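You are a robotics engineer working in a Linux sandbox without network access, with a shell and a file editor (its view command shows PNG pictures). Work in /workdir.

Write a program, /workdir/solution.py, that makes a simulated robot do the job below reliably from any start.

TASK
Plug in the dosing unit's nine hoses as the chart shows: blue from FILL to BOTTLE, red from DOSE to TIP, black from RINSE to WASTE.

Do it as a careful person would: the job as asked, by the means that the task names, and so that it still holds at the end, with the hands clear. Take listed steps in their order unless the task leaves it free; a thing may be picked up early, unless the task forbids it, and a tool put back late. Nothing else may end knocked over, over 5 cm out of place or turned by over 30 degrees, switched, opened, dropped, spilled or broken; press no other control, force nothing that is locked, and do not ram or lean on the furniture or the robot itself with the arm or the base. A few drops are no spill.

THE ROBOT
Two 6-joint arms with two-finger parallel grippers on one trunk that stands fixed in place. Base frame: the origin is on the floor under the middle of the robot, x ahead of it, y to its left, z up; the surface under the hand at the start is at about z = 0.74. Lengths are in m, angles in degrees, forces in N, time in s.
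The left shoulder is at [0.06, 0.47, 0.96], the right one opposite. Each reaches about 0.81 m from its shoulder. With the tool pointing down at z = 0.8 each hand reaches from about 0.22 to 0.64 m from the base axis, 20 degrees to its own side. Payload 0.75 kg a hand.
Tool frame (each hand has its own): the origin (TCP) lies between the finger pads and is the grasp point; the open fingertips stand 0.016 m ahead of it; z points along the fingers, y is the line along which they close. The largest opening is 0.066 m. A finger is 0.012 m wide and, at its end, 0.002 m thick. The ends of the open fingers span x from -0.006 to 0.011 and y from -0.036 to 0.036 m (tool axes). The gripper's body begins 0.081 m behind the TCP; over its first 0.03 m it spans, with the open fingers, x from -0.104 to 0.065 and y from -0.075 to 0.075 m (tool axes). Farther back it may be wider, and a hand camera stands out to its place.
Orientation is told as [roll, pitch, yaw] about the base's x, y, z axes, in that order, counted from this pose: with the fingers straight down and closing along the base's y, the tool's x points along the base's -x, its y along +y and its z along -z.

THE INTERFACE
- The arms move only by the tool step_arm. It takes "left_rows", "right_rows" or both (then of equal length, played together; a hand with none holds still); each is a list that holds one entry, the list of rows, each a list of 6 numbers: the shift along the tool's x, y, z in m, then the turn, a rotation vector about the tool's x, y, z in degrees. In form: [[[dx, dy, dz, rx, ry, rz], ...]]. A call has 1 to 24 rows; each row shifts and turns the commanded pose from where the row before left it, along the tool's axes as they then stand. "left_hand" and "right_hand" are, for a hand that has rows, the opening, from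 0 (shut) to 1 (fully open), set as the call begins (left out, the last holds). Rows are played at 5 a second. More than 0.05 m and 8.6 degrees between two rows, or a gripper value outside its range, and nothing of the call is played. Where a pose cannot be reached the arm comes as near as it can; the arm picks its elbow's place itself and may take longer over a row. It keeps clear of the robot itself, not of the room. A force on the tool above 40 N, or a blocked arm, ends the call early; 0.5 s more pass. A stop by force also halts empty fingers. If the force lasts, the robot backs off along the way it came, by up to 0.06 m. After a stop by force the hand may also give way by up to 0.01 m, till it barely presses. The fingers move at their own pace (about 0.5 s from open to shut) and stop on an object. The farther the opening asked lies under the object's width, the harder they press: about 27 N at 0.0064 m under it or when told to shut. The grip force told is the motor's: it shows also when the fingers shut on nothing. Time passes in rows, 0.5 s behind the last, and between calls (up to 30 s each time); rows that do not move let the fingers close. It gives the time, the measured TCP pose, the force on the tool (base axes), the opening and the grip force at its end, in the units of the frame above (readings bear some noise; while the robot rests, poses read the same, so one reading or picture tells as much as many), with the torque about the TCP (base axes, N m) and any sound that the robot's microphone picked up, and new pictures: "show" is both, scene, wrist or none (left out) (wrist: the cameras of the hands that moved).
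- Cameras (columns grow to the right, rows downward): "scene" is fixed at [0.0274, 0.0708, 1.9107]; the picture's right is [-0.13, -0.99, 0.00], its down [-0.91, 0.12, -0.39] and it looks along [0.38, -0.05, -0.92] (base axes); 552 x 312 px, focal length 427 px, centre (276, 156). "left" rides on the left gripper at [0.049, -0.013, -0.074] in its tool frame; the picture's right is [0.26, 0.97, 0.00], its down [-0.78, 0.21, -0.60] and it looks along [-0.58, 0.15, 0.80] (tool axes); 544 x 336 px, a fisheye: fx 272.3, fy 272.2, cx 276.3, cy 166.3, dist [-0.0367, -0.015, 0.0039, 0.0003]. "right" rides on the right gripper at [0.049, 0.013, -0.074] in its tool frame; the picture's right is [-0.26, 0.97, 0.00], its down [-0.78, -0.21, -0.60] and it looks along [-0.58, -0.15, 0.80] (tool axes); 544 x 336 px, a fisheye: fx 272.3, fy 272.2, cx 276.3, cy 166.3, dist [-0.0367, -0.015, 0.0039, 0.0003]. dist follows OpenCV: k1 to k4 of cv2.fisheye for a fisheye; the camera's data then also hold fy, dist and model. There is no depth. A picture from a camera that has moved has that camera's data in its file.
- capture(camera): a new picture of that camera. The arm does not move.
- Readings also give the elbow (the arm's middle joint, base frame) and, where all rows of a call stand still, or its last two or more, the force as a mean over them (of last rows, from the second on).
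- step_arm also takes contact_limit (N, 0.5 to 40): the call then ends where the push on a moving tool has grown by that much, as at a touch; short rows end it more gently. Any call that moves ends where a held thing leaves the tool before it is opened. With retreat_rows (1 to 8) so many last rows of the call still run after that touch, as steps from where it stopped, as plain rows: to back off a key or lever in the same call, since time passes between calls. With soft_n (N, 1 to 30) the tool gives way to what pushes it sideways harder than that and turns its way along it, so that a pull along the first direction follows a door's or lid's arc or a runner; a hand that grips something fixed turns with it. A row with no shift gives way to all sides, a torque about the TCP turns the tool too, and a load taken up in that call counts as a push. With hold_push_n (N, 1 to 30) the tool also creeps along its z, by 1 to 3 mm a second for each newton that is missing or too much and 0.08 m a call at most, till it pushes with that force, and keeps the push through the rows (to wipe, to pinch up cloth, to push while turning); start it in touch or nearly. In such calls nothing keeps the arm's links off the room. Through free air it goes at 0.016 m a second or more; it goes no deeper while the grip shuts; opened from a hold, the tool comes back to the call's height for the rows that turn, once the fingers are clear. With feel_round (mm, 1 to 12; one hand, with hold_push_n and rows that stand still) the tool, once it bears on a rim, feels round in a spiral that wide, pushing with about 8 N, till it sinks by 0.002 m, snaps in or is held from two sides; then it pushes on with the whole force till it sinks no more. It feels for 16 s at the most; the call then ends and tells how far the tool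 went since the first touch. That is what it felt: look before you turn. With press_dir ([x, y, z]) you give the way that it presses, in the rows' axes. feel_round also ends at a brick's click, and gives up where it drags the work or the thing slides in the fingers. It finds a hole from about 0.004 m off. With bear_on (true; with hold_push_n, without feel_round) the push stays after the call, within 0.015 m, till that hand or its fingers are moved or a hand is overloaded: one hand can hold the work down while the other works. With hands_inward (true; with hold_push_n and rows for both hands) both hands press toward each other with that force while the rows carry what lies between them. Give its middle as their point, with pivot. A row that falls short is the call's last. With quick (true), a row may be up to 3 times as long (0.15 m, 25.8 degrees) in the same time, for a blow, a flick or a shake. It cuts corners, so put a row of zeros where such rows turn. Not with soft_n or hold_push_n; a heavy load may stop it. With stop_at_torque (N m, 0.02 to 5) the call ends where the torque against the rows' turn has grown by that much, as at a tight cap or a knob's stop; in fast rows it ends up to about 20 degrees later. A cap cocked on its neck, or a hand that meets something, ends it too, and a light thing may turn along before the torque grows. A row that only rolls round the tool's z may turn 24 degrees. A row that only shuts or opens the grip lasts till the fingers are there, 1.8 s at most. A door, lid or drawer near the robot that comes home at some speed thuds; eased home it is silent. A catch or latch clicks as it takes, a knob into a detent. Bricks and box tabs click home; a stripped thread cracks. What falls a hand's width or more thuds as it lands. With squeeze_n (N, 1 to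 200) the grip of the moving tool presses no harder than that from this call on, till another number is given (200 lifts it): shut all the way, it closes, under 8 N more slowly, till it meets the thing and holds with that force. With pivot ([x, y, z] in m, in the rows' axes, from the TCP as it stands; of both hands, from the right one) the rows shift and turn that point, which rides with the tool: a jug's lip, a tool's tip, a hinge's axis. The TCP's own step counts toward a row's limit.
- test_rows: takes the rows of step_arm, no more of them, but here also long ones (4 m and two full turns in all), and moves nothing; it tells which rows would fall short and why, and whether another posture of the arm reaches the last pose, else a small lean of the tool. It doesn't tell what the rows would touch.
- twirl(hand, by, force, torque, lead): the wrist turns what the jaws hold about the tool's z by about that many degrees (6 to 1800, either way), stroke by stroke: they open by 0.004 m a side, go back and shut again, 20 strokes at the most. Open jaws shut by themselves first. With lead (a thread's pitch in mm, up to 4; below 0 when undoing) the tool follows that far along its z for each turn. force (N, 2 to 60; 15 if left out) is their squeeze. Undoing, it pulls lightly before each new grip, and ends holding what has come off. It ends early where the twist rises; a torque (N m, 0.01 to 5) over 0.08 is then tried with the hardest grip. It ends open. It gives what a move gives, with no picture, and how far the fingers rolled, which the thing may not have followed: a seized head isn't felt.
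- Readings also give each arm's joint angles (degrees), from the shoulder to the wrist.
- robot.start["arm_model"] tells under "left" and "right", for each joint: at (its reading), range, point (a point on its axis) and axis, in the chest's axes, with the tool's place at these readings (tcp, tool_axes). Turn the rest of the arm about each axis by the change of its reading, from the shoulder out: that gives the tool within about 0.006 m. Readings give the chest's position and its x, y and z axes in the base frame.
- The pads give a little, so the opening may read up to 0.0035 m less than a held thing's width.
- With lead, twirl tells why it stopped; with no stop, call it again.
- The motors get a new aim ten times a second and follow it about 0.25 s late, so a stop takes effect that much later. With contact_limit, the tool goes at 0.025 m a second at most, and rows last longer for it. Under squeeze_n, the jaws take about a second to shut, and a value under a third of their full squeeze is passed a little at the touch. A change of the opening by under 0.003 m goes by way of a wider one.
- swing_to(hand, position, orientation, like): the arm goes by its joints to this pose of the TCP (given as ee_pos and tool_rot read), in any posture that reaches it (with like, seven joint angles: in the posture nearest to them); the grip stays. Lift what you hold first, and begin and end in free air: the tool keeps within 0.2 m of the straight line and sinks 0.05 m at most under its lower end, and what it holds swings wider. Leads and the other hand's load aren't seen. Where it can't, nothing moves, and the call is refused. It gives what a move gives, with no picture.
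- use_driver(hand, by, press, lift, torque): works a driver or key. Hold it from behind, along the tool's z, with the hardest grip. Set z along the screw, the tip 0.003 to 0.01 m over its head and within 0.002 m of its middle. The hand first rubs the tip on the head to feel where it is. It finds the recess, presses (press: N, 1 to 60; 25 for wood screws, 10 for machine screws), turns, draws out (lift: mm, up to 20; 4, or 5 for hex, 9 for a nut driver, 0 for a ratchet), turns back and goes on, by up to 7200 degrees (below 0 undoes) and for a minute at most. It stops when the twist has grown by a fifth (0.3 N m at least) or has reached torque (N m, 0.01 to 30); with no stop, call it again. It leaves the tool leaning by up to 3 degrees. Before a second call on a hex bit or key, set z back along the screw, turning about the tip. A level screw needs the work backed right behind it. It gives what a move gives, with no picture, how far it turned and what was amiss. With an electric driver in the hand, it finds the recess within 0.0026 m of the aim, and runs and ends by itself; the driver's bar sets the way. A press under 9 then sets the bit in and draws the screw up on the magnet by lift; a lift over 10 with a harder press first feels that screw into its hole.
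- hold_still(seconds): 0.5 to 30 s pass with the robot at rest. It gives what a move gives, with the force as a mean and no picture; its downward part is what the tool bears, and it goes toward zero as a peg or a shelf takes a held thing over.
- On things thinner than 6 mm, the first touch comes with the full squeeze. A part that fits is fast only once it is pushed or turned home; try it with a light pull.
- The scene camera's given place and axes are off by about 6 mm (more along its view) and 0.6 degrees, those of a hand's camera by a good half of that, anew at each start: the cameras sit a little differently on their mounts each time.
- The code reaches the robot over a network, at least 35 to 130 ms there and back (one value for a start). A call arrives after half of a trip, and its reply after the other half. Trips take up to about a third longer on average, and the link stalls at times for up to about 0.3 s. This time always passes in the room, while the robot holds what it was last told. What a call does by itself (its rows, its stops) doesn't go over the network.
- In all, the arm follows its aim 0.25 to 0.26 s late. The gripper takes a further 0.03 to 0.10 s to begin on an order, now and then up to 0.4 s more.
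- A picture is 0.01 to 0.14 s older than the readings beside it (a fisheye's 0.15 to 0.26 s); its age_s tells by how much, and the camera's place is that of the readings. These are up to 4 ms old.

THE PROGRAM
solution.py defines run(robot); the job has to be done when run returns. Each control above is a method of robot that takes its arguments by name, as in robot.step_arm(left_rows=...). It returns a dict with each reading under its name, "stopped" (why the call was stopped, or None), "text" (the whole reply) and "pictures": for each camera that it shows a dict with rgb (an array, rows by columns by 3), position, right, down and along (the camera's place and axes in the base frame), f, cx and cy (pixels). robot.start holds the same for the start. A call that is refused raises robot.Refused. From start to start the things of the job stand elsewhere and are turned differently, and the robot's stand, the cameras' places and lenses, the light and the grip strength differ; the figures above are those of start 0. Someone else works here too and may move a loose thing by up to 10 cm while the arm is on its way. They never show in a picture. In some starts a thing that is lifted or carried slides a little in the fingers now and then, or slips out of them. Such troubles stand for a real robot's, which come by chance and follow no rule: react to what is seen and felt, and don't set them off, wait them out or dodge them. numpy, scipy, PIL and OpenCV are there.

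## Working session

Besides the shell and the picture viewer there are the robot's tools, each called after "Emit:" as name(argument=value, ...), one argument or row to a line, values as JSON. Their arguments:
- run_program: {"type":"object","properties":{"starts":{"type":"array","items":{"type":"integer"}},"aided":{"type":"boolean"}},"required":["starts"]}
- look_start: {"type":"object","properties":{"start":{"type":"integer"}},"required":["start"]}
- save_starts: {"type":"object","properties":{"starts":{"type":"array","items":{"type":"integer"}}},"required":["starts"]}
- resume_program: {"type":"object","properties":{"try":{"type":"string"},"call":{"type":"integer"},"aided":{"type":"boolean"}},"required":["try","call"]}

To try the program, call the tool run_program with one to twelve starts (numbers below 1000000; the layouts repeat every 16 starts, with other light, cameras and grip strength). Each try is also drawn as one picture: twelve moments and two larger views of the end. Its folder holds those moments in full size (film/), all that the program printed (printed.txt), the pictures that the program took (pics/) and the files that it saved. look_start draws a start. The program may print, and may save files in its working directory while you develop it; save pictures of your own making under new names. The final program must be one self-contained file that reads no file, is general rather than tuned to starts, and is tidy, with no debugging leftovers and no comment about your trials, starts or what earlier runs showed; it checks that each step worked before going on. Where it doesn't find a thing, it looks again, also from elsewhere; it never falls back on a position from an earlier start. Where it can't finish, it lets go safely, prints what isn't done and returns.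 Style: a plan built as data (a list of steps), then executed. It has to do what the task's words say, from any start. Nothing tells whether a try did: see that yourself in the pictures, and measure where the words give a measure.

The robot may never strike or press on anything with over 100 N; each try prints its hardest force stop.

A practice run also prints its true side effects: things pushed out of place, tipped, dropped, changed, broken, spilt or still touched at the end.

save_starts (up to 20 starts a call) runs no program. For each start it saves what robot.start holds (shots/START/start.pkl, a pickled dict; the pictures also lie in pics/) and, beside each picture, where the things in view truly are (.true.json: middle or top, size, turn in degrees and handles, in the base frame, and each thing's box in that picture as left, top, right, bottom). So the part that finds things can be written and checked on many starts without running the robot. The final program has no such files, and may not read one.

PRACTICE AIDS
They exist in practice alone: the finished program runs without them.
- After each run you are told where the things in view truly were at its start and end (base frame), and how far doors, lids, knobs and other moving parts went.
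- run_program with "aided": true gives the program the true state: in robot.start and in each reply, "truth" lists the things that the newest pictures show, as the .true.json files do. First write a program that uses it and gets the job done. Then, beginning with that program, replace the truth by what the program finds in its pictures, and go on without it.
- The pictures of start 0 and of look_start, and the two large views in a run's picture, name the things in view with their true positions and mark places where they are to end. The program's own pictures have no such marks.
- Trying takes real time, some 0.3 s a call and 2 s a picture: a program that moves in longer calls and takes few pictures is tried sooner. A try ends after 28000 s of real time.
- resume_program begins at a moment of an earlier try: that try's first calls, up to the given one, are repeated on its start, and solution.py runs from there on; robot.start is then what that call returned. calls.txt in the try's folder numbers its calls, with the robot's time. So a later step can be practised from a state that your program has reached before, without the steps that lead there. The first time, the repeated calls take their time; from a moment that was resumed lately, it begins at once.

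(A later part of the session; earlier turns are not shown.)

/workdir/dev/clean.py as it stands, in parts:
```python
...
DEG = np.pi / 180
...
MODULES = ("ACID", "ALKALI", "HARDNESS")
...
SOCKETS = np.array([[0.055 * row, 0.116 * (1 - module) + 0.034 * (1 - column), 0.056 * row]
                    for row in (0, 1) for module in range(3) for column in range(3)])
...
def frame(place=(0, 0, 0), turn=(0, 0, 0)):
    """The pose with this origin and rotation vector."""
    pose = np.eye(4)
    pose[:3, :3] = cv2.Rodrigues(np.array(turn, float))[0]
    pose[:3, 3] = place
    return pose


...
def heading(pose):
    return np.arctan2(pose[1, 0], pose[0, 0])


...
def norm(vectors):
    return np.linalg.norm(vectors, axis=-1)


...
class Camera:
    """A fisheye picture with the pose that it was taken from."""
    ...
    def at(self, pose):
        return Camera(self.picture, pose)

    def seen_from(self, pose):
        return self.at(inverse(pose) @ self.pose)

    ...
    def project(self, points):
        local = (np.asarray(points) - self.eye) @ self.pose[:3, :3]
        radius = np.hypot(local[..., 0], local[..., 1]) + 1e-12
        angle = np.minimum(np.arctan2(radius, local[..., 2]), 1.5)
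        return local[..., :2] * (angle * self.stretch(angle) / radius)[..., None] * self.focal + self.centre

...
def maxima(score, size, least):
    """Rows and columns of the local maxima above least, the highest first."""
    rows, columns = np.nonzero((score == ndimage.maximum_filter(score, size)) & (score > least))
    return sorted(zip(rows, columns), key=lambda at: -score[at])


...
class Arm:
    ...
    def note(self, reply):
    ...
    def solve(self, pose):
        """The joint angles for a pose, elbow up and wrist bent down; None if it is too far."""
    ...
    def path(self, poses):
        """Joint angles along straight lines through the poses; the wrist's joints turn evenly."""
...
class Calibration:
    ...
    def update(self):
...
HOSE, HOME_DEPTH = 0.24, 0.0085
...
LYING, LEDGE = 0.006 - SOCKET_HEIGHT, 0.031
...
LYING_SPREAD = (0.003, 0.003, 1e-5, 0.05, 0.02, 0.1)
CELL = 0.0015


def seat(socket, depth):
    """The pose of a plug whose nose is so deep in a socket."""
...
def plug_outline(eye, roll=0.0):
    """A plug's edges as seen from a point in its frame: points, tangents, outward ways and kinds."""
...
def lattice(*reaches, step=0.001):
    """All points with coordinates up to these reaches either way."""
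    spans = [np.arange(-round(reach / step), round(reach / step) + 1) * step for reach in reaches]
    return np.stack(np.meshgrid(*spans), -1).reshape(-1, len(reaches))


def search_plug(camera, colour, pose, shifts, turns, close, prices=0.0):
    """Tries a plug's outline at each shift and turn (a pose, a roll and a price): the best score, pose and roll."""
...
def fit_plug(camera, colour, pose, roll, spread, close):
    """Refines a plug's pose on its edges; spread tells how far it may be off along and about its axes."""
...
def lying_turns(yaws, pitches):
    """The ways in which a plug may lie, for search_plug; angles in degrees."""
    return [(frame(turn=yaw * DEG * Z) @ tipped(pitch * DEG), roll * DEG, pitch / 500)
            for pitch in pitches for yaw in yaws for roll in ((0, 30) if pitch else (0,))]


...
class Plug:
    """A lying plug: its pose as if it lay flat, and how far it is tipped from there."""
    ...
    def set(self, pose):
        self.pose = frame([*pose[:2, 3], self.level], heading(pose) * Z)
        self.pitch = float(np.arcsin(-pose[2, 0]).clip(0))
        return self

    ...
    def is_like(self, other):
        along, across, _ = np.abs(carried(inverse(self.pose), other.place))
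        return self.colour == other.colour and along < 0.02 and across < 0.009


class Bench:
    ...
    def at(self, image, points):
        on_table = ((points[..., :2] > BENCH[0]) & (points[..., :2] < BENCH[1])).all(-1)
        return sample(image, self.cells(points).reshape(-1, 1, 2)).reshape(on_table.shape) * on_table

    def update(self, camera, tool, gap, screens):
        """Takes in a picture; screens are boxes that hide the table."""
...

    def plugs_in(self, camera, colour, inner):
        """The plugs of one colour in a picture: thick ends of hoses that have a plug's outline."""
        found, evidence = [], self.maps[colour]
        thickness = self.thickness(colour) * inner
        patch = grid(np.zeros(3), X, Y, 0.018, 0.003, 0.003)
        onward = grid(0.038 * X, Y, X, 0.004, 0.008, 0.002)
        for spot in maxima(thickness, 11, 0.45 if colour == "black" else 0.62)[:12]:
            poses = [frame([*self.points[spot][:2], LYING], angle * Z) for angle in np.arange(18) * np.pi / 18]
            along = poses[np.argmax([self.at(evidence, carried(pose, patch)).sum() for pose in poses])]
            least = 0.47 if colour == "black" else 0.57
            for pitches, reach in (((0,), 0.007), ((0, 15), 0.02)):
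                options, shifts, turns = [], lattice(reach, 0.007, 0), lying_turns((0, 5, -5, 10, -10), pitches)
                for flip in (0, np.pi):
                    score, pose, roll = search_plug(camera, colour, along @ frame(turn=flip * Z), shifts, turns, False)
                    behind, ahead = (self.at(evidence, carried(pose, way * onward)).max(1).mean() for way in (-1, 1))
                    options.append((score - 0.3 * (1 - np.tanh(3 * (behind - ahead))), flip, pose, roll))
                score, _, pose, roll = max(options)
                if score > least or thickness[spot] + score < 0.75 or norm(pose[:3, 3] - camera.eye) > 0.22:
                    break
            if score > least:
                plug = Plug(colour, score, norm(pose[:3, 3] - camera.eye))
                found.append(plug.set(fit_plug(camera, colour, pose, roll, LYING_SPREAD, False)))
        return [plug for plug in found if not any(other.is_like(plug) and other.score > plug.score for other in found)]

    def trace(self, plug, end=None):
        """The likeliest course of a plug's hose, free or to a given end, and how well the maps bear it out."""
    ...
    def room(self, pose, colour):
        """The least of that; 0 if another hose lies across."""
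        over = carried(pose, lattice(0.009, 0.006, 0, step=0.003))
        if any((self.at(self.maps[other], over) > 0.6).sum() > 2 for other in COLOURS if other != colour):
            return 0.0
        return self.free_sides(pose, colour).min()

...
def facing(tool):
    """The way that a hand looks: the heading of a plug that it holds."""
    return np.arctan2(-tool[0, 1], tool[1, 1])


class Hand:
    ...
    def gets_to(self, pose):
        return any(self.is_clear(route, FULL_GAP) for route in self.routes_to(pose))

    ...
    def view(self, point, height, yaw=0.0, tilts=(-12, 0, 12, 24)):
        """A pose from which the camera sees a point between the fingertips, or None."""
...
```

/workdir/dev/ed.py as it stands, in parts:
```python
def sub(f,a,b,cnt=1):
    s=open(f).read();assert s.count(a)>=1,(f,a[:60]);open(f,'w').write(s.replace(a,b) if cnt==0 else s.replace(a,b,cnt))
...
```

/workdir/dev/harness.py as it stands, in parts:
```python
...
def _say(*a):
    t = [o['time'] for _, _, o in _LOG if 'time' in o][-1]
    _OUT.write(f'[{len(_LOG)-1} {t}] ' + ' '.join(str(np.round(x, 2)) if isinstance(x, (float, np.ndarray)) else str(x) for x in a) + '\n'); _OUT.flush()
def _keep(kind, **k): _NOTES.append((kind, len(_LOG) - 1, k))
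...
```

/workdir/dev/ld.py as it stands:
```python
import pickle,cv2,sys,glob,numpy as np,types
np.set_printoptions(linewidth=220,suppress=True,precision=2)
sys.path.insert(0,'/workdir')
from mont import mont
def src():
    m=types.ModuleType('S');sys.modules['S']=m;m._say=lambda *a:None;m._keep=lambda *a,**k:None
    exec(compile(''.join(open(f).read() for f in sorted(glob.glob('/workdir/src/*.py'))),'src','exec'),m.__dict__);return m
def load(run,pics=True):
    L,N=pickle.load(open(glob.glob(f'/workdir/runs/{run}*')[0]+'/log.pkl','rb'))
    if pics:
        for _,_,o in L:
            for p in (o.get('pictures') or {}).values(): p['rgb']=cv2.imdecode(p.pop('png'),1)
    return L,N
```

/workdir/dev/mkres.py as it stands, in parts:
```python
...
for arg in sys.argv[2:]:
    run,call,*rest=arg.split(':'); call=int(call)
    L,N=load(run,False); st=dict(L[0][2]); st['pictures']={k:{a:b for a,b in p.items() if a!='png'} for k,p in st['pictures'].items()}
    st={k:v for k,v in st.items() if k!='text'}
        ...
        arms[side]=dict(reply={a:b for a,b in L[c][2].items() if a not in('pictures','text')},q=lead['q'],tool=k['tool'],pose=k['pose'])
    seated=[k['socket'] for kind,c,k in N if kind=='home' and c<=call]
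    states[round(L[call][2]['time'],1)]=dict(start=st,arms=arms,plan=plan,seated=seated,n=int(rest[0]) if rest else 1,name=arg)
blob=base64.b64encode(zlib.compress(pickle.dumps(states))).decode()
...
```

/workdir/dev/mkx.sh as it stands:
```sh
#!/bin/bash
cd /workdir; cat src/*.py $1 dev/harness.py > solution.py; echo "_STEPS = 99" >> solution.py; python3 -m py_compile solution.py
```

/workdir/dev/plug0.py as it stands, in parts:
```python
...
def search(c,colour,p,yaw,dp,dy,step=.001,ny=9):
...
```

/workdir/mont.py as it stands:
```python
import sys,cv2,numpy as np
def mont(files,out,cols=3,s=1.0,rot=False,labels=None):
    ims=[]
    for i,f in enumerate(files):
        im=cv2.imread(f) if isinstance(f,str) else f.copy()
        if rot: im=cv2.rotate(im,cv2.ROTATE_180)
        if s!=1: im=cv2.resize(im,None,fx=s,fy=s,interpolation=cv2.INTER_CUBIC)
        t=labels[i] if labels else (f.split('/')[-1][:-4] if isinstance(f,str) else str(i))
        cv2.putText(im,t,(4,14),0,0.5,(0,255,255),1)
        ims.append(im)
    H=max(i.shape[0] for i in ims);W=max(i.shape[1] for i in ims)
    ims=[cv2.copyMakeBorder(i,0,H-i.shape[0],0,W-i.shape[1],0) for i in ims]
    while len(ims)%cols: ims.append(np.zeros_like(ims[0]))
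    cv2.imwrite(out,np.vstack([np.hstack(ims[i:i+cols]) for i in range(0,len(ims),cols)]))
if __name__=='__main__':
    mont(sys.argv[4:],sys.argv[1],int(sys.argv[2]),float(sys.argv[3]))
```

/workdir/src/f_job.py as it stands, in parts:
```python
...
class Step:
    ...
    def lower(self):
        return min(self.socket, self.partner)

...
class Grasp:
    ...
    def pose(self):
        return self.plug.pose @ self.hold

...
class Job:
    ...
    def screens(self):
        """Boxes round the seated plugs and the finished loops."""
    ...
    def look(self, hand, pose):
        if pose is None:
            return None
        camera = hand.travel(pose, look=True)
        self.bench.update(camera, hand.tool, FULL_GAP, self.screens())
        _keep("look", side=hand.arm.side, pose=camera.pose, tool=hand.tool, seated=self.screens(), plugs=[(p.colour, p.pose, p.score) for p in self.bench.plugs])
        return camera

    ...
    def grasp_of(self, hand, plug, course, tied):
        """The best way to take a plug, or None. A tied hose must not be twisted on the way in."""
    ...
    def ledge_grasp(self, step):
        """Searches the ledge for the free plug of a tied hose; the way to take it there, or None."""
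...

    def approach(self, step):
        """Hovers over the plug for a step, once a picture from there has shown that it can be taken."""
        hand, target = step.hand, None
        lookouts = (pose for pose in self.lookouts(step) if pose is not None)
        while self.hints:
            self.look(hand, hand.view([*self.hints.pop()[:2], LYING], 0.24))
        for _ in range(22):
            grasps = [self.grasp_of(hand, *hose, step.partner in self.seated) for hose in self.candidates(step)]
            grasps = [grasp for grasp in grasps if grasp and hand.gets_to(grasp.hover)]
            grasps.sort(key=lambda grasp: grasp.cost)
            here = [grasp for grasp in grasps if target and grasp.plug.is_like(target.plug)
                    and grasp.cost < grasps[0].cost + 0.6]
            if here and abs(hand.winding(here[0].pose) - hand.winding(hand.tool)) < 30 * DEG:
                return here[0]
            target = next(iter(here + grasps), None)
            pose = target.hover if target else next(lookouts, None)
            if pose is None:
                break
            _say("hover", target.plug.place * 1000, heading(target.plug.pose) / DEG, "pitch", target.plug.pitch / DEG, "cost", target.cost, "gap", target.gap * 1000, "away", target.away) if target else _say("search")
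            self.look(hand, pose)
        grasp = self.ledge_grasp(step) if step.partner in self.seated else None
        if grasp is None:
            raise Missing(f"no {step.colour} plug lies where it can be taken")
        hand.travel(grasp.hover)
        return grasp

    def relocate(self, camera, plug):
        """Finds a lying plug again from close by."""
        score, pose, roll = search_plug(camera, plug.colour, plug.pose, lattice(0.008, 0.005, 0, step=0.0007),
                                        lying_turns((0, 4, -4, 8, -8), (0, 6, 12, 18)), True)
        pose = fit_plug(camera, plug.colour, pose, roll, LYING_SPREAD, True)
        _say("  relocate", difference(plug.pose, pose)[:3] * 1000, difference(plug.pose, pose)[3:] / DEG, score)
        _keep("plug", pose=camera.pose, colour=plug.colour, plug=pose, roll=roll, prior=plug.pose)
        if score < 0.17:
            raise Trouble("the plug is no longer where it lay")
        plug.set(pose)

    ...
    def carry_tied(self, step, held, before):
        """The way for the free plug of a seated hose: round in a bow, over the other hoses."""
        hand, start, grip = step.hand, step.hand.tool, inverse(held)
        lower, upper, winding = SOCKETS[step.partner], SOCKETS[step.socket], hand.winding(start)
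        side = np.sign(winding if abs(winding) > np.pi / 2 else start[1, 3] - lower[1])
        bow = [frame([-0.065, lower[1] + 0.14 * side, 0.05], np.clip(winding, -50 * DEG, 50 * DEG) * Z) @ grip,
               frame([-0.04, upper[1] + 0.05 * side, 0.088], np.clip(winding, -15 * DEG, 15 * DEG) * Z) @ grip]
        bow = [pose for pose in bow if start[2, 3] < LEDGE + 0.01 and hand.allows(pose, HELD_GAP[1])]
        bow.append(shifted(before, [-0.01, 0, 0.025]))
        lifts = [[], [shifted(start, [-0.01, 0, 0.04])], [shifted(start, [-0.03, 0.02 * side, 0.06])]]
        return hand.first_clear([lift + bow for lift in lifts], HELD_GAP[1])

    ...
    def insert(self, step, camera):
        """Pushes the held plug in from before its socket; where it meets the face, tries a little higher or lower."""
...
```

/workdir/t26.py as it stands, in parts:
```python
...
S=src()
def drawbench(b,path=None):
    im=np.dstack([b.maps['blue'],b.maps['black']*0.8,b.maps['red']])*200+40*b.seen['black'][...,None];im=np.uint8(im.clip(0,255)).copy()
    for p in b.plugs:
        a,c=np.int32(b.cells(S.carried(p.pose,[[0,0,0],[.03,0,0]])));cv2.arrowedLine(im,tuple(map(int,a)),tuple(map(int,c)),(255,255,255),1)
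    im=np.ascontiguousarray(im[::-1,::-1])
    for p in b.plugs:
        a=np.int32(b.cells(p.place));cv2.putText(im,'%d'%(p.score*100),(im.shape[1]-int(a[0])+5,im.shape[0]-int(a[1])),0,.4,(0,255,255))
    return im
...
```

```bash
cd /workdir; cat > dev/clean_state.py <<'E'
"""Rebuilds a Job for a moment of a clean run, with the calibration of a dev run on the same start."""
from ld import *
import json,re,os
def job_from(S,devrun,side):
    L,N=load(devrun,False)
    class R: start=L[0][2]
    job=S.Job(R); nominal={}
    for hand in job.hands:
        s=hand.arm.side; nominal[s]=hand.arm.mount.copy()
        last=[(c,k) for kind,c,k in N if kind=='look' and k['side']==s][-1]
        lead=[(c,k) for kind,c,k in N if kind=='lead' and c==last[0]][-1][1]
        hand.arm.note(L[last[0]][2]); hand.arm.offsets=lead['q']-hand.arm.reading
        job.calibration.unit=hand.arm.pose()@np.linalg.inv(last[1]['tool'])
        hand.arm.mount=np.linalg.inv(last[1]['tool'])@last[1]['pose']
    dbg=open(glob.glob(f'/workdir/runs/{devrun}*')[0]+'/dbg.txt').read()
    plan=eval(re.search(r'plan (\[.*?\)\]) \[',dbg)[1])
    for m in range(3):
        job.chart[m]={c:tuple(next(s%3 for s,col,_ in plan if col==c and s%9//3==m and (s>8)==up) for up in (False,True)) for c in S.COLOURS}
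    job.hand_for=lambda m,c: job.hands[next(h for s,col,h in plan if col==c and s//3==m)=='r']
    steps=job.plan(); job.partners={a:b for st in steps for a,b in ((st.socket,st.partner),(st.partner,st.socket))}
    return job,steps,nominal
def camera_at(S,job,nominal,run,n,side='left'):
    f=f'/workdir/runs/{run}/pics/{n:03d}_{side}'
    if not os.path.exists(f+'.png'): return None
    p=json.load(open(f+'.json')); p['rgb']=cv2.imread(f+'.png')[...,::-1].copy()
    seen=S.frame(p['position']); seen[:3,:3]=S.Rotation.from_matrix(np.array([p[k] for k in ('right','down','along')]).T).as_matrix()
    hand=job.hands[side=='right']; arm=hand.arm
    arm.reading=arm.solve(seen@np.linalg.inv(nominal[side])); arm.aim=arm.reading
    return S.Camera(p,arm.pose()@arm.mount).seen_from(hand.unit)
E
cat > t74.py <<'E'
import sys;sys.path.insert(0,'dev')
from clean_state import *
from t26 import drawbench,S
run,dev,a,b=sys.argv[1],sys.argv[2],int(sys.argv[3]),int(sys.argv[4])
job,steps,nom=job_from(S,dev,'left')
step=[s for s in steps if s.upper and s.colour=='red' and s.socket<12][0]
job.seated={s.socket:s.colour for s in steps if s is not step}
hand=step.hand; ims=[];lab=[]
cands=[]
S._keep=lambda kind,**k: cands.append(k) if kind=='candidate' else None
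for n in range(a,b):
    cam=camera_at(S,job,nom,run,n)
    if cam is None: continue
    cands.clear()
    job.bench.update(cam,hand.tool,0.066,job.screens())
    print(n,'eye',cam.eye*1000,'cands',[(k['colour'],np.round(k['pose'][:2,3]*1000),round(k['score'],2),round(float(k['thick']),2)) for k in cands if k['colour']=='red'])
    end=S.SOCKETS[step.partner]-0.034*S.X
    for p in job.bench.plugs:
        if p.colour=='red':
            c,s=job.bench.trace(p,end)
            g=job.grasp_of(hand,p,c,True)
            print('    plug',p.place*1000,round(S.heading(p.pose)/S.DEG),'pitch',round(p.pitch/S.DEG),'score %.2f'%p.score,'to end %.2f free %.2f'%(s,job.bench.trace(p)[1]),'room',job.bench.room(p.pose,'red'),'grasp',g and round(g.cost,2), g and hand.gets_to(g.hover))
    ims.append(drawbench(job.bench)[80:330,100:420]);lab.append(str(n))
mont(ims[:12],'v/a.png',4,1.2,labels=lab)
E
python3 t74.py 040_start410001 041_start410001 657 690; python3 t74.py 040_start510012 041_start510012 880 900
```

```text
658 eye [-125.06  225.19  101.58] cands [('red', array([-34., 260.]), np.float64(0.7), 0.97), ('red', array([ -2., 197.]), np.float64(0.59), 0.66)]
    plug [-34.13 259.69 -28.  ] 120 pitch 0 score 0.70 to end 0.53 free 0.72 room 0.01 grasp 2.08 True
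    plug [ -1.62 196.34 -28.  ] -75 pitch 0 score 0.59 to end 0.42 free 0.55 room 0.03 grasp 0.65 True
659 eye [-14.71 232.34 211.33] cands [('red', array([-37., 253.]), np.float64(0.82), 0.95)]
    plug [-36.96 252.95 -28.  ] 98 pitch 0 score 0.82 to end 0.18 free 0.73 room 0.03 grasp 0.66 True
    plug [ -1.62 196.34 -28.  ] -75 pitch 0 score 0.59 to end -0.08 free 0.17 room 0.03 grasp 0.65 True
663 eye [-52.65 215.03 211.22] cands [('red', array([-36., 254.]), np.float64(0.81), 0.95)]
    plug [-36.93 253.18 -28.  ] 101 pitch 0 score 0.81 to end 0.17 free 0.73 room 0.03 grasp 0.99 True
    plug [ -1.62 196.34 -28.  ] -75 pitch 0 score 0.59 to end -0.19 free 0.18 room 0.025 grasp 0.65 True
666 eye [ 29.02 226.81 210.9 ] cands [('red', array([-37., 255.]), np.float64(0.71), 0.95)]
    plug [-37.23 253.5  -28.  ] 94 pitch 0 score 0.71 to end 0.25 free 0.70 room 0.03 grasp 0.77 True
669 eye [-77.39 179.71 212.15] cands []
    plug [-37.23 253.5  -28.  ] 94 pitch 0 score 0.71 to end -0.21 free 0.55 room 0.03 grasp 0.77 True
670 eye [-82.15 134.92 210.51] cands []
    plug [-37.23 253.5  -28.  ] 94 pitch 0 score 0.71 to end -0.17 free 0.55 room 0.03 grasp 0.77 True
672 eye [-205.5    79.02  231.34] cands [('red', array([ -2., 217.]), np.float64(0.53), 0.65)]
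    plug [-37.23 253.5  -28.  ] 94 pitch 0 score 0.71 to end -0.30 free 0.44 room 0.019 grasp 0.92 True
673 eye [-207.16  227.42  233.97] cands [('red', array([-34., 258.]), np.float64(0.89), 0.96)]
    plug [-35.23 258.53 -28.  ] 117 pitch 0 score 0.89 to end 0.41 free 0.71 room 0.03 grasp 0.63 True
675 eye [ 25.07 239.82 232.1 ] cands []
    plug [-35.23 258.53 -28.  ] 117 pitch 0 score 0.89 to end 0.26 free 0.58 room 0.03 grasp 0.63 True
676 eye [ 22.27 399.63 229.61] cands []
    plug [-35.23 258.53 -28.  ] 117 pitch 0 score 0.89 to end 0.27 free 0.58 room 0.03 grasp 0.63 True
677 eye [-204.14  398.4   236.04] cands []
    plug [-35.23 258.53 -28.  ] 117 pitch 0 score 0.89 to end 0.27 free 0.58 room 0.03 grasp 0.63 True
678 eye [-334.83   23.41  226.47] cands []
    plug [-35.23 258.53 -28.  ] 117 pitch 0 score 0.89 to end 0.27 free 0.58 room 0.03 grasp 0.63 True
679 eye [-114.81  177.19  223.85] cands [('red', array([-35., 255.]), np.float64(0.82), 0.95)]
    plug [-34.52 253.94 -28.  ] 108 pitch 0 score 0.82 to end 0.07 free 0.68 room 0.03 grasp 0.46 True
680 eye [ 37.07 309.92 236.93] cands []
    plug [-34.52 253.94 -28.  ] 108 pitch 0 score 0.82 to end 0.05 free 0.69 room 0.03 grasp 0.46 True
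681 eye [-96.71 318.65 234.14] cands []
    plug [-34.52 253.94 -28.  ] 108 pitch 0 score 0.82 to end 0.16 free 0.69 room 0.03 grasp 0.46 True
682 eye [-329.19  274.13  233.75] cands [('red', array([-32., 260.]), np.float64(0.83), 0.98)]
    plug [-32.37 257.7  -28.  ] 124 pitch 0 score 0.83 to end 0.19 free 0.52 room 0.03 grasp 0.45 True
683 eye [-110.17  117.44  178.33] cands [('red', array([-32., 258.]), np.float64(0.71), 0.96)]
    plug [-34.16 257.83 -28.  ] 114 pitch 0 score 0.71 to end 0.25 free 0.60 room 0.009 grasp None None
684 eye [-15.15 233.21 209.08] cands [('red', array([-37., 255.]), np.float64(0.83), 0.95)]
    plug [-37.31 254.79 -28.  ] 99 pitch 0 score 0.83 to end 0.25 free 0.67 room 0.03 grasp 0.65 True
687 eye [-52.99 214.28 212.15] cands [('red', array([-37., 254.]), np.float64(0.83), 0.95)]
    plug [-36.98 253.84 -28.  ] 104 pitch 0 score 0.83 to end 0.16 free 0.67 room 0.03 grasp 0.69 True
882 eye [ -7.05 237.16 217.36] cands [('red', array([ -0., 211.]), np.float64(0.61), 0.93)]
    plug [  0.19 209.03 -28.  ] 69 pitch 0 score 0.61 to end -0.04 free 0.66 room 0.03 grasp None None
885 eye [-45.51 221.56 212.68] cands []
    plug [  0.19 209.03 -28.  ] 69 pitch 0 score 0.61 to end -0.27 free 0.62 room 0.03 grasp None None
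888 eye [ 39.93 225.68 212.43] cands [('red', array([  2., 218.]), np.float64(0.63), 0.93)]
    plug [  2.47 217.25 -28.  ] 58 pitch 0 score 0.63 to end -0.07 free 0.64 room 0.03 grasp None None
892 eye [-75.17 190.17 213.2 ] cands []
    plug [  2.47 217.25 -28.  ] 58 pitch 0 score 0.63 to end -0.11 free 0.61 room 0.03 grasp None None
893 eye [-83.4  146.14 209.91] cands []
    plug [  2.47 217.25 -28.  ] 58 pitch 0 score 0.63 to end -0.14 free 0.62 room 0.03 grasp None None
895 eye [-205.57   68.02  232.32] cands [('red', array([  6., 219.]), np.float64(0.63), 0.94)]
    plug [  3.97 218.81 -28.  ] 45 pitch 0 score 0.63 to end -0.25 free 0.55 room 0.03 grasp 2.53 True
896 eye [-207.44  218.68  233.16] cands [('red', array([  9., 211.]), np.float64(0.35), 0.98)]
897 eye [ 22.97 227.29 233.08] cands [('red', array([  1., 218.]), np.float64(0.35), 0.93)]
898 eye [ 23.71 388.48 228.61] cands [('red', array([  2., 217.]), np.float64(0.55), 0.74)]
899 eye [-206.17  388.65  236.06] cands []
```

```bash
cd /workdir; cat > t75.py <<'E'
import sys,time;sys.path.insert(0,'dev')
from clean_state import *
S=src()
ims=[]
for run,dev,spot,ns in (('040_start410001','041_start410001',(-0.035,0.255),(658,673,679,683,659)),('040_start510012','041_start510012',(0.002,0.216),(846,882,888,896,897,860,781))):
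    job,steps,nom=job_from(S,dev,'left')
    for n in ns:
        cam=camera_at(S,job,nom,run,n); t=time.time()
        res=[]
        for pit in (0,15,30,45):
            sc,pose,roll=S.search_plug(cam,'red',S.frame([*spot,S.LYING]),S.lattice(0.015,0.015,0,step=0.0015),S.lying_turns(range(0,360,10),(pit,)),False)
            res.append((sc,pit,pose,roll))
        sc,pit,pose,roll=max(res,key=lambda r:r[0])
        fit=S.fit_plug(cam,'red',pose,roll,S.LYING_SPREAD,False)
        print(n,'dist %.3f'%S.norm(cam.eye-pose[:3,3]),[(p,round(s,2),round(S.heading(q)/S.DEG)) for s,p,q,_ in res],fit[:3,3]*1000,round(S.heading(fit)/S.DEG),round(np.arcsin(-fit[2,0])/S.DEG),'%.1fs'%(time.time()-t))
        seen=cam.seen_from(fit); pts=S.plug_outline(seen.eye,roll)[0]; px=seen.project(pts); c=np.int32(px.mean(0))
        im=cv2.copyMakeBorder(cam.picture['rgb'][...,::-1],40,40,40,40,0)[c[1]:c[1]+80,c[0]:c[0]+80]; im=cv2.resize(im,None,fx=4,fy=4,interpolation=cv2.INTER_CUBIC)
        for p in (px-c+40.5)*4: cv2.circle(im,(int(p[0]),int(p[1])),1,(0,255,0),-1)
        ims.append(im)
mont(ims,'v/a.png',4,1)
E
python3 t75.py
```

```text
658 dist 0.152 [(0, np.float64(0.69), 120), (15, np.float64(0.75), 110), (30, np.float64(0.87), 90), (45, np.float64(0.9), 60)] [-40.98 260.32 -18.94] 59 46 1.3s
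673 dist 0.307 [(0, np.float64(0.88), 120), (15, np.float64(0.89), 100), (30, np.float64(0.9), 90), (45, np.float64(0.9), -20)] [-33.91 246.53 -20.87] -16 45 1.3s
679 dist 0.267 [(0, np.float64(0.79), 110), (15, np.float64(0.87), 100), (30, np.float64(0.87), 100), (45, np.float64(0.91), 80)] [-39.4  257.   -18.55] 87 45 1.3s
683 dist 0.255 [(0, np.float64(0.71), 110), (15, np.float64(0.77), 100), (30, np.float64(0.94), 90), (45, np.float64(0.91), 80)] [-37.6  254.23 -20.69] 97 28 1.3s
659 dist 0.234 [(0, np.float64(0.8), 100), (15, np.float64(0.84), 100), (30, np.float64(0.87), 100), (45, np.float64(0.89), 100)] [-37.28 258.67 -18.58] 102 44 1.5s
846 dist 0.275 [(0, np.float64(0.62), 70), (15, np.float64(0.67), 70), (30, np.float64(0.82), 30), (45, np.float64(0.91), 50)] [  0.73 216.54 -20.07] 46 44 1.4s
882 dist 0.238 [(0, np.float64(0.68), 70), (15, np.float64(0.69), -120), (30, np.float64(0.75), -120), (45, np.float64(0.82), 60)] [  2.49 215.28 -19.13] 58 44 1.4s
888 dist 0.236 [(0, np.float64(0.66), -130), (15, np.float64(0.67), -130), (30, np.float64(0.72), -130), (45, np.float64(0.77), -130)] [  1.24 212.71 -19.26] -128 45 1.4s
896 dist 0.331 [(0, np.float64(0.66), -80), (15, np.float64(0.71), -60), (30, np.float64(0.92), -30), (45, np.float64(0.91), 40)] [  4.23 214.38 -22.4 ] -43 30 1.3s
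897 dist 0.254 [(0, np.float64(0.65), -120), (15, np.float64(0.66), -130), (30, np.float64(0.7), -130), (45, np.float64(0.76), -120)] [  1.21 214.93 -20.08] -122 45 1.2s
860 dist 0.123 [(0, np.float64(0.54), -90), (15, np.float64(0.54), 80), (30, np.float64(0.92), 60), (45, np.float64(0.9), 40)] [  2.27 214.34 -21.57] 60 33 1.2s
781 dist 0.157 [(0, np.float64(0.61), -80), (15, np.float64(0.62), -70), (30, np.float64(0.8), -60), (45, np.float64(0.9), 40)] [  2.17 216.76 -21.28] 45 44 1.2s
```

View /workdir/v/a.png

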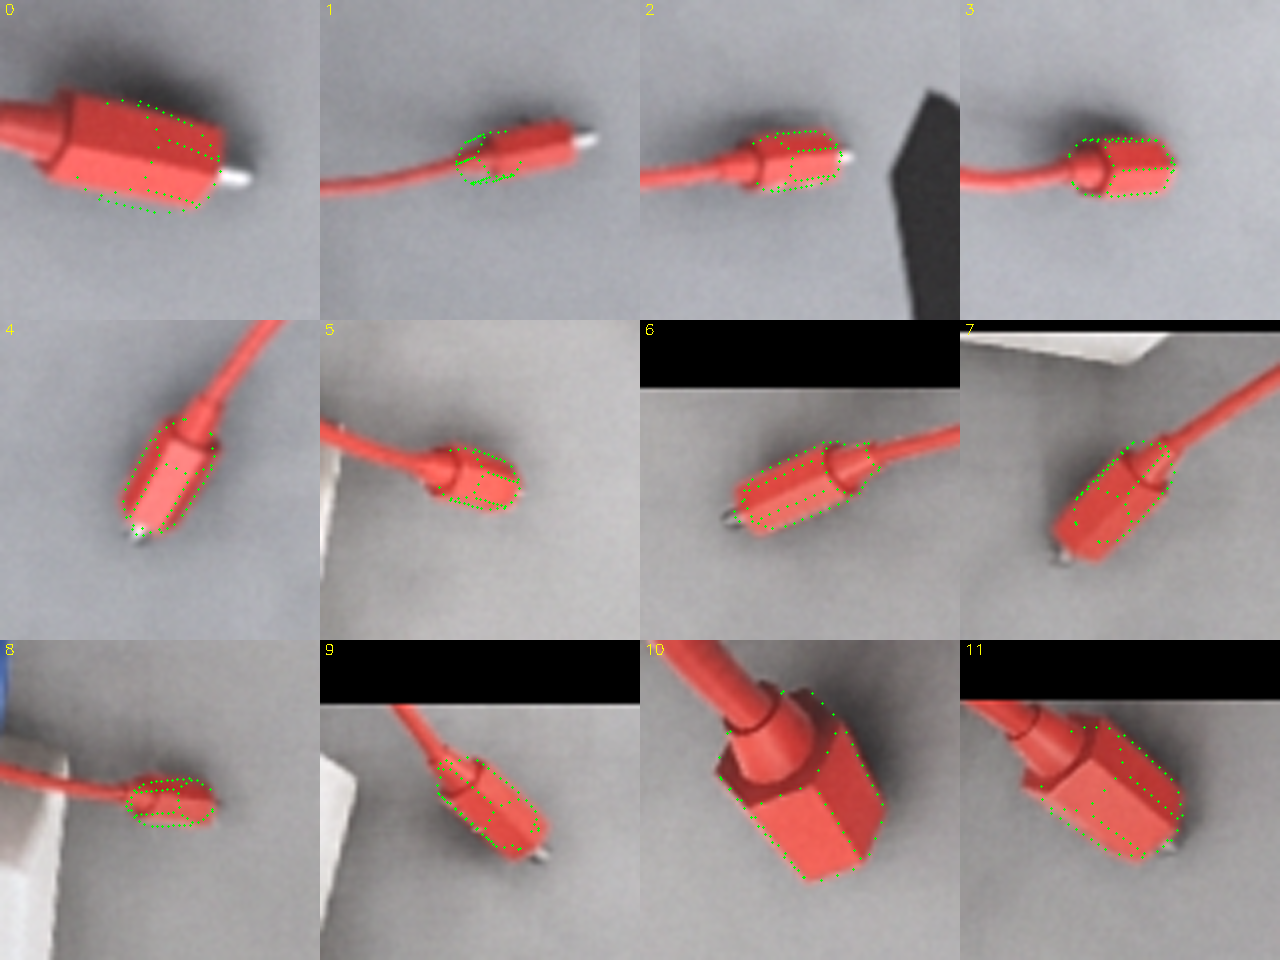

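```bash
cd /workdir; cat > t76.py <<'E'
import sys,time,itertools;sys.path.insert(0,'dev')
from clean_state import *
S=src()
for run,dev,spot,ns in (('040_start410001','041_start410001',(-0.035,0.255),(658,673,679,683,659,666)),('040_start510012','041_start510012',(0.002,0.216),(846,882,888,896,897,860,781))):
    job,steps,nom=job_from(S,dev,'left')
    turns=S.lying_turns(range(0,360,10),(0,10,20,30,40))
    desc=[(y,p,r) for p in (0,10,20,30,40) for y in range(0,360,10) for r in ((0,30) if p else (0,))]
    for close in (False,True):
        T={}
        t=time.time()
        for n in ns:
            cam=camera_at(S,job,nom,run,n)
            T[n]=np.array([S.search_plug(cam,'red',S.frame([*spot,S.LYING]),S.lattice(0.012,0.012,0,step=0.0015),[tr],close)[0] for tr in turns])
        print(run,'close',close,'%.1fs'%(time.time()-t))
        for k in (1,2,3,len(ns)):
            out=[]
            for combo in itertools.combinations(ns,k):
                s=sum(T[n] for n in combo)/k; out.append((desc[s.argmax()][:2],round(float(s.max()),2)))
            print(' ',k,out)
E
python3 t76.py
```

```text
040_start410001 close False 7.9s
  1 [((340, 40), 0.87), ((340, 40), 0.91), ((100, 30), 0.87), ((90, 30), 0.94), ((100, 40), 0.9), ((100, 30), 0.83)]
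  2 [((340, 40), 0.89), ((90, 30), 0.86), ((90, 30), 0.91), ((100, 20), 0.85), ((100, 20), 0.8), ((90, 30), 0.88), ((90, 30), 0.92), ((100, 20), 0.88), ((100, 30), 0.85), ((90, 30), 0.89), ((100, 30), 0.87), ((100, 30), 0.85), ((100, 40), 0.9), ((100, 40), 0.84), ((100, 30), 0.85)]
  3 [((90, 30), 0.87), ((90, 30), 0.9), ((100, 20), 0.86), ((100, 20), 0.83), ((90, 30), 0.88), ((100, 20), 0.85), ((100, 20), 0.83), ((90, 30), 0.83), ((100, 20), 0.8), ((100, 20), 0.83), ((90, 30), 0.89), ((100, 20), 0.88), ((100, 30), 0.85), ((100, 20), 0.85), ((100, 20), 0.82), ((100, 30), 0.86), ((100, 20), 0.84), ((100, 20), 0.81), ((100, 30), 0.86), ((100, 40), 0.85)]
  6 [((100, 20), 0.84)]
040_start410001 close True 7.7s
  1 [((100, 20), 0.44), ((10, 40), 0.44), ((90, 40), 0.42), ((90, 30), 0.48), ((100, 20), 0.42), ((100, 20), 0.41)]
  2 [((110, 0), 0.43), ((100, 20), 0.42), ((90, 30), 0.42), ((100, 20), 0.43), ((100, 20), 0.43), ((110, 0), 0.4), ((90, 30), 0.42), ((280, 0), 0.4), ((100, 20), 0.4), ((90, 30), 0.44), ((100, 20), 0.41), ((100, 20), 0.41), ((100, 10), 0.42), ((90, 30), 0.41), ((100, 20), 0.42)]
  3 [((110, 0), 0.41), ((110, 0), 0.41), ((100, 20), 0.42), ((100, 20), 0.41), ((90, 30), 0.42), ((100, 20), 0.42), ((100, 20), 0.42), ((100, 20), 0.42), ((100, 20), 0.42), ((100, 20), 0.42), ((90, 30), 0.42), ((100, 20), 0.4), ((100, 20), 0.4), ((100, 20), 0.4), ((100, 20), 0.4), ((100, 20), 0.4), ((100, 20), 0.41), ((90, 30), 0.41), ((100, 20), 0.41), ((100, 20), 0.41)]
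  6 [((100, 20), 0.41)]
040_start510012 close False 8.5s
  1 [((50, 40), 0.92), ((240, 40), 0.81), ((230, 40), 0.79), ((40, 40), 0.92), ((240, 40), 0.77), ((60, 30), 0.92), ((40, 40), 0.88)]
  2 [((50, 40), 0.75), ((50, 40), 0.73), ((40, 40), 0.92), ((40, 40), 0.73), ((50, 40), 0.91), ((40, 40), 0.9), ((240, 40), 0.73), ((60, 40), 0.75), ((240, 40), 0.78), ((60, 40), 0.81), ((60, 40), 0.75), ((60, 40), 0.71), ((230, 40), 0.76), ((60, 40), 0.78), ((60, 40), 0.71), ((40, 40), 0.73), ((40, 40), 0.91), ((40, 40), 0.9), ((60, 40), 0.78), ((60, 40), 0.72), ((40, 40), 0.89)]
  3 [((60, 40), 0.72), ((40, 40), 0.79), ((60, 40), 0.72), ((50, 40), 0.8), ((40, 40), 0.78), ((40, 40), 0.77), ((60, 40), 0.7), ((50, 40), 0.79), ((40, 40), 0.76), ((40, 40), 0.79), ((40, 40), 0.91), ((40, 40), 0.91), ((50, 40), 0.79), ((40, 40), 0.78), ((40, 40), 0.9), ((60, 40), 0.72), ((240, 40), 0.74), ((60, 40), 0.77), ((60, 40), 0.73), ((60, 40), 0.72), ((60, 40), 0.79), ((40, 40), 0.78), ((60, 40), 0.77), ((60, 40), 0.73), ((60, 40), 0.79), ((60, 40), 0.7), ((40, 40), 0.76), ((40, 40), 0.76), ((60, 40), 0.75), ((60, 40), 0.7), ((60, 40), 0.77), ((40, 40), 0.79), ((40, 40), 0.78), ((40, 40), 0.9), ((40, 40), 0.77)]
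  7 [((60, 40), 0.74)]
040_start510012 close True 7.7s
  1 [((50, 40), 0.44), ((60, 30), 0.46), ((60, 40), 0.39), ((90, 0), 0.44), ((70, 40), 0.38), ((60, 30), 0.46), ((60, 30), 0.46)]
  2 [((60, 30), 0.44), ((60, 40), 0.41), ((50, 40), 0.43), ((60, 40), 0.4), ((60, 30), 0.44), ((60, 30), 0.44), ((60, 30), 0.42), ((60, 30), 0.43), ((60, 30), 0.42), ((60, 30), 0.46), ((60, 30), 0.46), ((60, 40), 0.39), ((60, 40), 0.38), ((60, 40), 0.42), ((60, 40), 0.42), ((50, 40), 0.38), ((60, 30), 0.43), ((60, 30), 0.43), ((60, 40), 0.42), ((60, 40), 0.41), ((60, 30), 0.46)]
  3 [((60, 30), 0.42), ((60, 30), 0.43), ((60, 30), 0.42), ((60, 30), 0.45), ((60, 30), 0.45), ((60, 40), 0.4), ((60, 40), 0.4), ((60, 40), 0.42), ((60, 40), 0.42), ((50, 40), 0.4), ((60, 30), 0.43), ((60, 30), 0.43), ((60, 40), 0.42), ((60, 40), 0.42), ((60, 30), 0.45), ((60, 30), 0.41), ((60, 30), 0.4), ((60, 30), 0.43), ((60, 30), 0.43), ((60, 30), 0.41), ((60, 30), 0.44), ((60, 30), 0.44), ((60, 30), 0.43), ((60, 30), 0.43), ((60, 30), 0.46), ((60, 40), 0.39), ((60, 40), 0.41), ((60, 40), 0.41), ((60, 40), 0.41), ((60, 40), 0.41), ((60, 40), 0.43), ((60, 30), 0.41), ((60, 30), 0.41), ((60, 30), 0.44), ((60, 30), 0.43)]
  7 [((60, 30), 0.42)]
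```

```bash
cd /workdir; cat dev/ed.py; python3 - <<'E'
import sys; sys.path.insert(0,'dev')
from ed import *
sub(D,'''    def plugs_in(self, camera, colour, inner):''','''    def lumps(self, colour, socket):
        """The thick places of a colour within a hose's length of a socket, the thickest first."""
        thickness = self.thickness(colour) * (norm(self.points - SOCKETS[socket]) < HOSE)
        return [[*self.points[spot][:2], LYING] for spot in maxima(thickness, 21, THICK[colour])]

    def plugs_in(self, camera, colour, inner):''')
sub(D,'''maxima(thickness, 11, 0.45 if colour == "black" else 0.62)[:12]''','''maxima(thickness, 11, THICK[colour])[:12]''')
sub(D,'''CELL = 0.0015
''','''CELL = 0.0015
# How much of the blurred map of its colour a plug fills at the least.
THICK = {"blue": 0.62, "red": 0.62, "black": 0.45}
''')
sub(F,'''    def approach(self, step):''','''    def stray_grasp(self, step):
        """Searches for the last free plug of a colour, which hangs nose down if its hose lies over a loop.
        Gives the way to take it once two pictures agree on its pose, or None."""
        hand, colour = step.hand, step.colour
        if list(self.seated.values()).count(colour) < 2 * len(MODULES) - 1:
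            return None
        for place in self.bench.lumps(colour, step.partner)[:4]:
            pose, last = hand.view(place, 0.14), None
            for _ in range(3):
                if pose is None:
                    break
                camera = self.look(hand, pose)
                score, found, roll = search_plug(camera, colour, frame(place), lattice(0.015, 0.015, 0, step=0.0012),
                                                 lying_turns(range(0, 360, 10), range(0, 41, 10)), True)
                plug = Plug(colour, 2 * score).set(fit_plug(camera, colour, found, roll, LYING_SPREAD, True))
                grasp = self.grasp_of(hand, plug, self.bench.trace(plug)[0], True) if score > 0.22 else None
                _say("stray", np.multiply(place, 1000), score, plug.place * 1000, heading(plug.pose) / DEG, plug.pitch / DEG, grasp and grasp.cost)
                _keep("stray", side=hand.arm.side, pose=camera.pose, plug=found)
                pose = grasp.hover if grasp and hand.gets_to(grasp.hover) else None
                if pose is not None and last and last.is_like(plug) and last.pose[:, 0] @ plug.pose[:, 0] > 0.9:
                    return grasp
                last = plug
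        return None

    def approach(self, step):''')
sub(F,'''        grasp = self.ledge_grasp(step) if step.partner in self.seated else None
''','''        grasp = (self.ledge_grasp(step) or self.stray_grasp(step)) if step.partner in self.seated else None
''')
sub(F,'''        score, pose, roll = search_plug(camera, plug.colour, plug.pose, lattice(0.008, 0.005, 0, step=0.0007),
                                        lying_turns((0, 4, -4, 8, -8), (0, 6, 12, 18)), True)
''','''        turns = lying_turns((0, 4, -4, 8, -8), np.arange(0, max(plug.pitch / DEG + 9, 19), 6))
        shifts = lattice(0.008, 0.005, 0, step=0.0007)
        score, pose, roll = search_plug(camera, plug.colour, plug.pose, shifts, turns, True)
''')
sub(F,'''        bow = [frame([-0.065, lower[1] + 0.14 * side, 0.05], np.clip(winding, -50 * DEG, 50 * DEG) * Z) @ grip,''','''        out = side * np.clip(norm(start[:2, 3] - lower[:2]), 0.07, 0.14)
        bow = [frame([-0.065, lower[1] + out, 0.05], np.clip(winding, -50 * DEG, 50 * DEG) * Z) @ grip,''')
E
cat > t77.py <<'E'
import sys,time;sys.path.insert(0,'dev')
from clean_state import *
S=src()
for run,dev,rng,ns in (('040_start410001','041_start410001',(659,684),(658,683,659,666)),('040_start510012','041_start510012',(882,908),(860,781,882,888,846))):
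    job,steps,nom=job_from(S,dev,'left')
    step=[s for s in steps if s.upper and s.colour=='red' and s.socket<12][0]
    job.seated={s.socket:s.colour for s in steps if s is not step}; hand=step.hand
    for n in range(*rng):
        cam=camera_at(S,job,nom,run,n)
        if cam: job.bench.update(cam,hand.tool,0.066,job.screens())
    L=job.bench.lumps('red',step.partner); print(np.array(L)*1000, [round(float(job.bench.at(job.bench.thickness('red'),np.array(l))),2) for l in L])
    print('black',np.array(job.bench.lumps('black',2))*1000,'blue',np.array(job.bench.lumps('blue',1))*1000)
    v=hand.view(L[0],0.14); print('view',None if v is None else (v[:3,3]*1000,S.facing(v)/S.DEG,v[:3,2]))
    for place in L[:2]:
      for n in ns:
        cam=camera_at(S,job,nom,run,n); t=time.time()
        score,found,roll=S.search_plug(cam,'red',S.frame(place),S.lattice(0.015,0.015,0,step=0.0012),S.lying_turns(range(0,360,10),range(0,41,10)),True)
        plug=S.Plug('red',2*score).set(S.fit_plug(cam,'red',found,roll,S.LYING_SPREAD,True))
        g=job.grasp_of(hand,plug,job.bench.trace(plug)[0],True)
        print(n,'%.3f %.2f'%(S.norm(cam.eye-plug.place),score),plug.place*1000,round(S.heading(plug.pose)/S.DEG),round(plug.pitch/S.DEG),'room',job.bench.room(plug.pose,'red'),g and (round(g.cost,2),round(S.facing(g.pose)/S.DEG),hand.gets_to(g.hover)),'%.1fs'%(time.time()-t))
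E
python3 t77.py
```

```text
def sub(f,a,b,cnt=1):
    s=open(f).read();assert s.count(a)>=1,(f,a[:60]);open(f,'w').write(s.replace(a,b) if cnt==0 else s.replace(a,b,cnt))
def between(f,a,b,new):
    s=open(f).read();i=s.index(a);j=s.index(b,i);open(f,'w').write(s[:i]+new+s[j:])
A,B,C,D,E,F=('/workdir/src/'+n+'.py' for n in 'a_geometry b_arm c_calibration d_plugs e_hand f_job'.split())
[[-35. 263. -28.]] [0.96]
black [[-222.5  165.5  -28. ]
 [ -11.    17.   -28. ]
 [ -14.    50.   -28. ]] blue []
view (array([-45.04, 259.28,  33.22]), np.float64(-0.0), array([-0.21,  0.  , -0.98]))
658 0.160 0.47 [-37.42 259.29 -28.  ] 103 21 room 0.007 (np.float64(2.02), 103, True) 2.0s
683 0.259 0.39 [-36.45 255.4  -28.  ] 103 20 room 0.007 (np.float64(2.17), 103, True) 1.9s
659 0.242 0.41 [-38.54 262.41 -28.  ] -80 0 room 0.007 (np.float64(2.13), -80, True) 1.9s
666 0.250 0.37 [-36.26 258.55 -28.  ] 98 21 room 0.007 (np.float64(2.2), 98, True) 1.8s
[[  7. 218. -28.]] [0.96]
black [[-14.   18.5 -28. ]] blue []
view (array([-48.79, 208.56,  49.42]), np.float64(-0.0), array([ 0.21,  0.  , -0.98]))
860 0.126 0.38 [  1.36 213.92 -28.  ] 60 33 room 0.03 (np.float64(1.36), 88, True) 1.8s
781 0.165 0.45 [  2.63 215.13 -28.  ] 61 33 room 0.03 (np.float64(1.21), 89, True) 1.7s
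882 0.246 0.42 [  3.18 216.79 -28.  ] 60 32 room 0.03 (np.float64(1.25), 80, True) 1.9s
888 0.243 0.37 [  3.1 216.9 -28. ] 59 20 room 0.03 None 2.0s
846 0.285 0.42 [  4.91 214.25 -28.  ] -85 10 room 0.03 (np.float64(1.57), -57, True) 2.0s
```

```bash
cd /workdir; python3 - <<'E'
s=open('dev/mkres.py').read()
s=s.replace('''    run,call,*rest=arg.split(':'); call=int(call)
    L,N=load(run,False);''','''    run,clean,ccall,left=arg.split(':'); rest=[]
    when=float([l.split()[1] for l in open(f'/workdir/runs/{clean}/calls.txt') if l.split()[0]==ccall][0])
    L,N=load(run,False); call=len(L)-1;''')
s=s.replace("seated=[k['socket'] for kind,c,k in N if kind=='home' and c<=call]","seated=[k for k in range(18) if k!=int(left)]")
s=s.replace("states[round(L[call][2]['time'],1)]","states[when]")
open('dev/mkres2.py','w').write(s)
E
python3 dev/mkres2.py dev/x20.py 041_start410001:040_start410001:658:10 041_start510012:040_start510012:882:10 && dev/mkx.sh dev/x20.py; python3 dev/names.py; grep -n "plan " runs/041_start410001/dbg.txt runs/041_start510012/dbg.txt | cut -c1-400; sed -n '658p' runs/040_start410001/calls.txt; sed -n '882p' runs/040_start510012/calls.txt; cat dev/harness.py | head -60
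```

```text
undefined {} {}
unused ['_STEPS']
runs/041_start410001/dbg.txt:5:[28 92.7] plan [(3, 'blue', 'l'), (12, 'blue', 'l'), (5, 'red', 'r'), (4, 'black', 'r'), (14, 'black', 'r'), (13, 'red', 'r'), (8, 'blue', 'r'), (7, 'red', 'r'), (6, 'black', 'r'), (17, 'black', 'r'), (16, 'red', 'r'), (15, 'blue', 'r'), (0, 'red', 'l'), (1, 'blue', 'l'), (2, 'black', 'l'), (11, 'black', 'l'), (9, 'blue', 'l'), (10, 'red', 'l')] [('blue', np.float64(
runs/041_start510012/dbg.txt:5:[28 93.3] plan [(3, 'blue', 'l'), (12, 'blue', 'l'), (5, 'red', 'r'), (4, 'black', 'r'), (14, 'black', 'r'), (13, 'red', 'r'), (8, 'blue', 'r'), (7, 'red', 'r'), (6, 'black', 'r'), (17, 'black', 'r'), (16, 'red', 'r'), (15, 'blue', 'r'), (0, 'red', 'l'), (1, 'blue', 'l'), (2, 'black', 'l'), (11, 'black', 'l'), (9, 'blue', 'l'), (10, 'red', 'l')] [('blue', np.float64(
658 1240.1 s step_arm
882 1731.1 s step_arm


# ==== development harness
import pickle as _pickle, time as _time, traceback as _tb, os as _os
np.set_printoptions(linewidth=220, suppress=True, precision=2)
_LOG = []; _NOTES = []
class _Logged:
    def __init__(s, robot):
        s._r = robot; s.start = robot.start; s.Refused = robot.Refused; _LOG.append(('start', {}, robot.start))
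    def __getattr__(s, name):
        def call(**k):
            o = getattr(s._r, name)(**k); _LOG.append((name, k, o)); return o
        return call
def _say(*a):
    t = [o['time'] for _, _, o in _LOG if 'time' in o][-1]
    _OUT.write(f'[{len(_LOG)-1} {t}] ' + ' '.join(str(np.round(x, 2)) if isinstance(x, (float, np.ndarray)) else str(x) for x in a) + '\n'); _OUT.flush()
def _keep(kind, **k): _NOTES.append((kind, len(_LOG) - 1, k))
_run = run
def run(robot):
    global _OUT
    _OUT = open('dbg.txt', 'w'); t = _time.time()
    try: _run(_Logged(robot))
    except BaseException:
        _OUT.write(_tb.format_exc()); raise
    finally:
        _say('wall', _time.time() - t, 'cpu', _time.process_time())
        for _, _, o in _LOG:
            for p in (o.get('pictures') or {}).values():
                if 'rgb' in p: p['png'] = cv2.imencode('.png', p.pop('rgb'))[1]
        _pickle.dump((_LOG, _NOTES), open('log.pkl', 'wb'))
```

Emit:
resume_program(
  try="040_start510012",
  call=882,
)

```text
start 510012: the program ran to its end; ended at 1951 s after 86 calls; force stops 0; side effects: none; picture: runs/042_start510012/film.png
truly, at the start (base frame, m): blue hose middle [0.51, 0.188, 0.744]; blue hose plug middle [0.399, 0.141, 0.747], turned -156.0 degrees; blue hose plug middle [0.623, 0.231, 0.746], turned -71.0 degrees; blue hose middle [0.47, -0.384, 0.743]; blue hose plug middle [0.351, -0.367, 0.746], turned 157.0 degrees; blue hose plug middle [0.589, -0.402, 0.746], turned -169.0 degrees; blue hose middle [0.494, 0.275, 0.743]; blue hose plug middle [0.374, 0.271, 0.746], turned 145.0 degrees; blue hose plug middle [0.614, 0.279, 0.746], turned -153.0 degrees; red hose middle [0.381, -0.509, 0.743]; red hose plug middle [0.261, -0.513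, 0.746], turned 176.0 degrees; red hose plug middle [0.501, -0.505, 0.746], turned -167.0 degrees; red hose middle [0.426, 0.264, 0.744]; red hose plug middle [0.306, 0.252, 0.746], turned -90.0 degrees; red hose plug middle [0.546, 0.275, 0.75], turned 87.0 degrees; red hose middle [0.415, -0.264, 0.743]
truly, at the end (base frame, m): blue hose middle [0.379, 0.062, 0.807]; blue hose plug middle [0.468, 0.075, 0.832], turned -161.0 degrees; blue hose plug middle [0.413, 0.042, 0.776], turned 84.0 degrees; blue hose middle [0.381, -0.198, 0.804]; blue hose plug middle [0.413, -0.225, 0.776], turned -99.0 degrees; blue hose plug middle [0.468, -0.157, 0.831], turned 73.0 degrees; blue hose middle [0.381, -0.03, 0.795]; blue hose plug middle [0.468, -0.041, 0.832], turned 96.0 degrees; blue hose plug middle [0.413, -0.041, 0.775], turned -73.0 degrees; red hose middle [0.38, -0.099, 0.803]; red hose plug middle [0.468, -0.075, 0.832], turned -89.0 degrees; red hose plug middle [0.413, -0.109, 0.776], turned -66.0 degrees; red hose middle [0.38, 0.06, 0.808]; red hose plug middle [0.468, 0.041, 0.832], turned -91.0 degrees; red hose plug middle [0.413, 0.075, 0.776], turned 12.0 degrees; red hose middle [0.382, -0.207, 0.804]
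red hose into ACID DOSE: the plug sits too askew in the fingers
left: []
```

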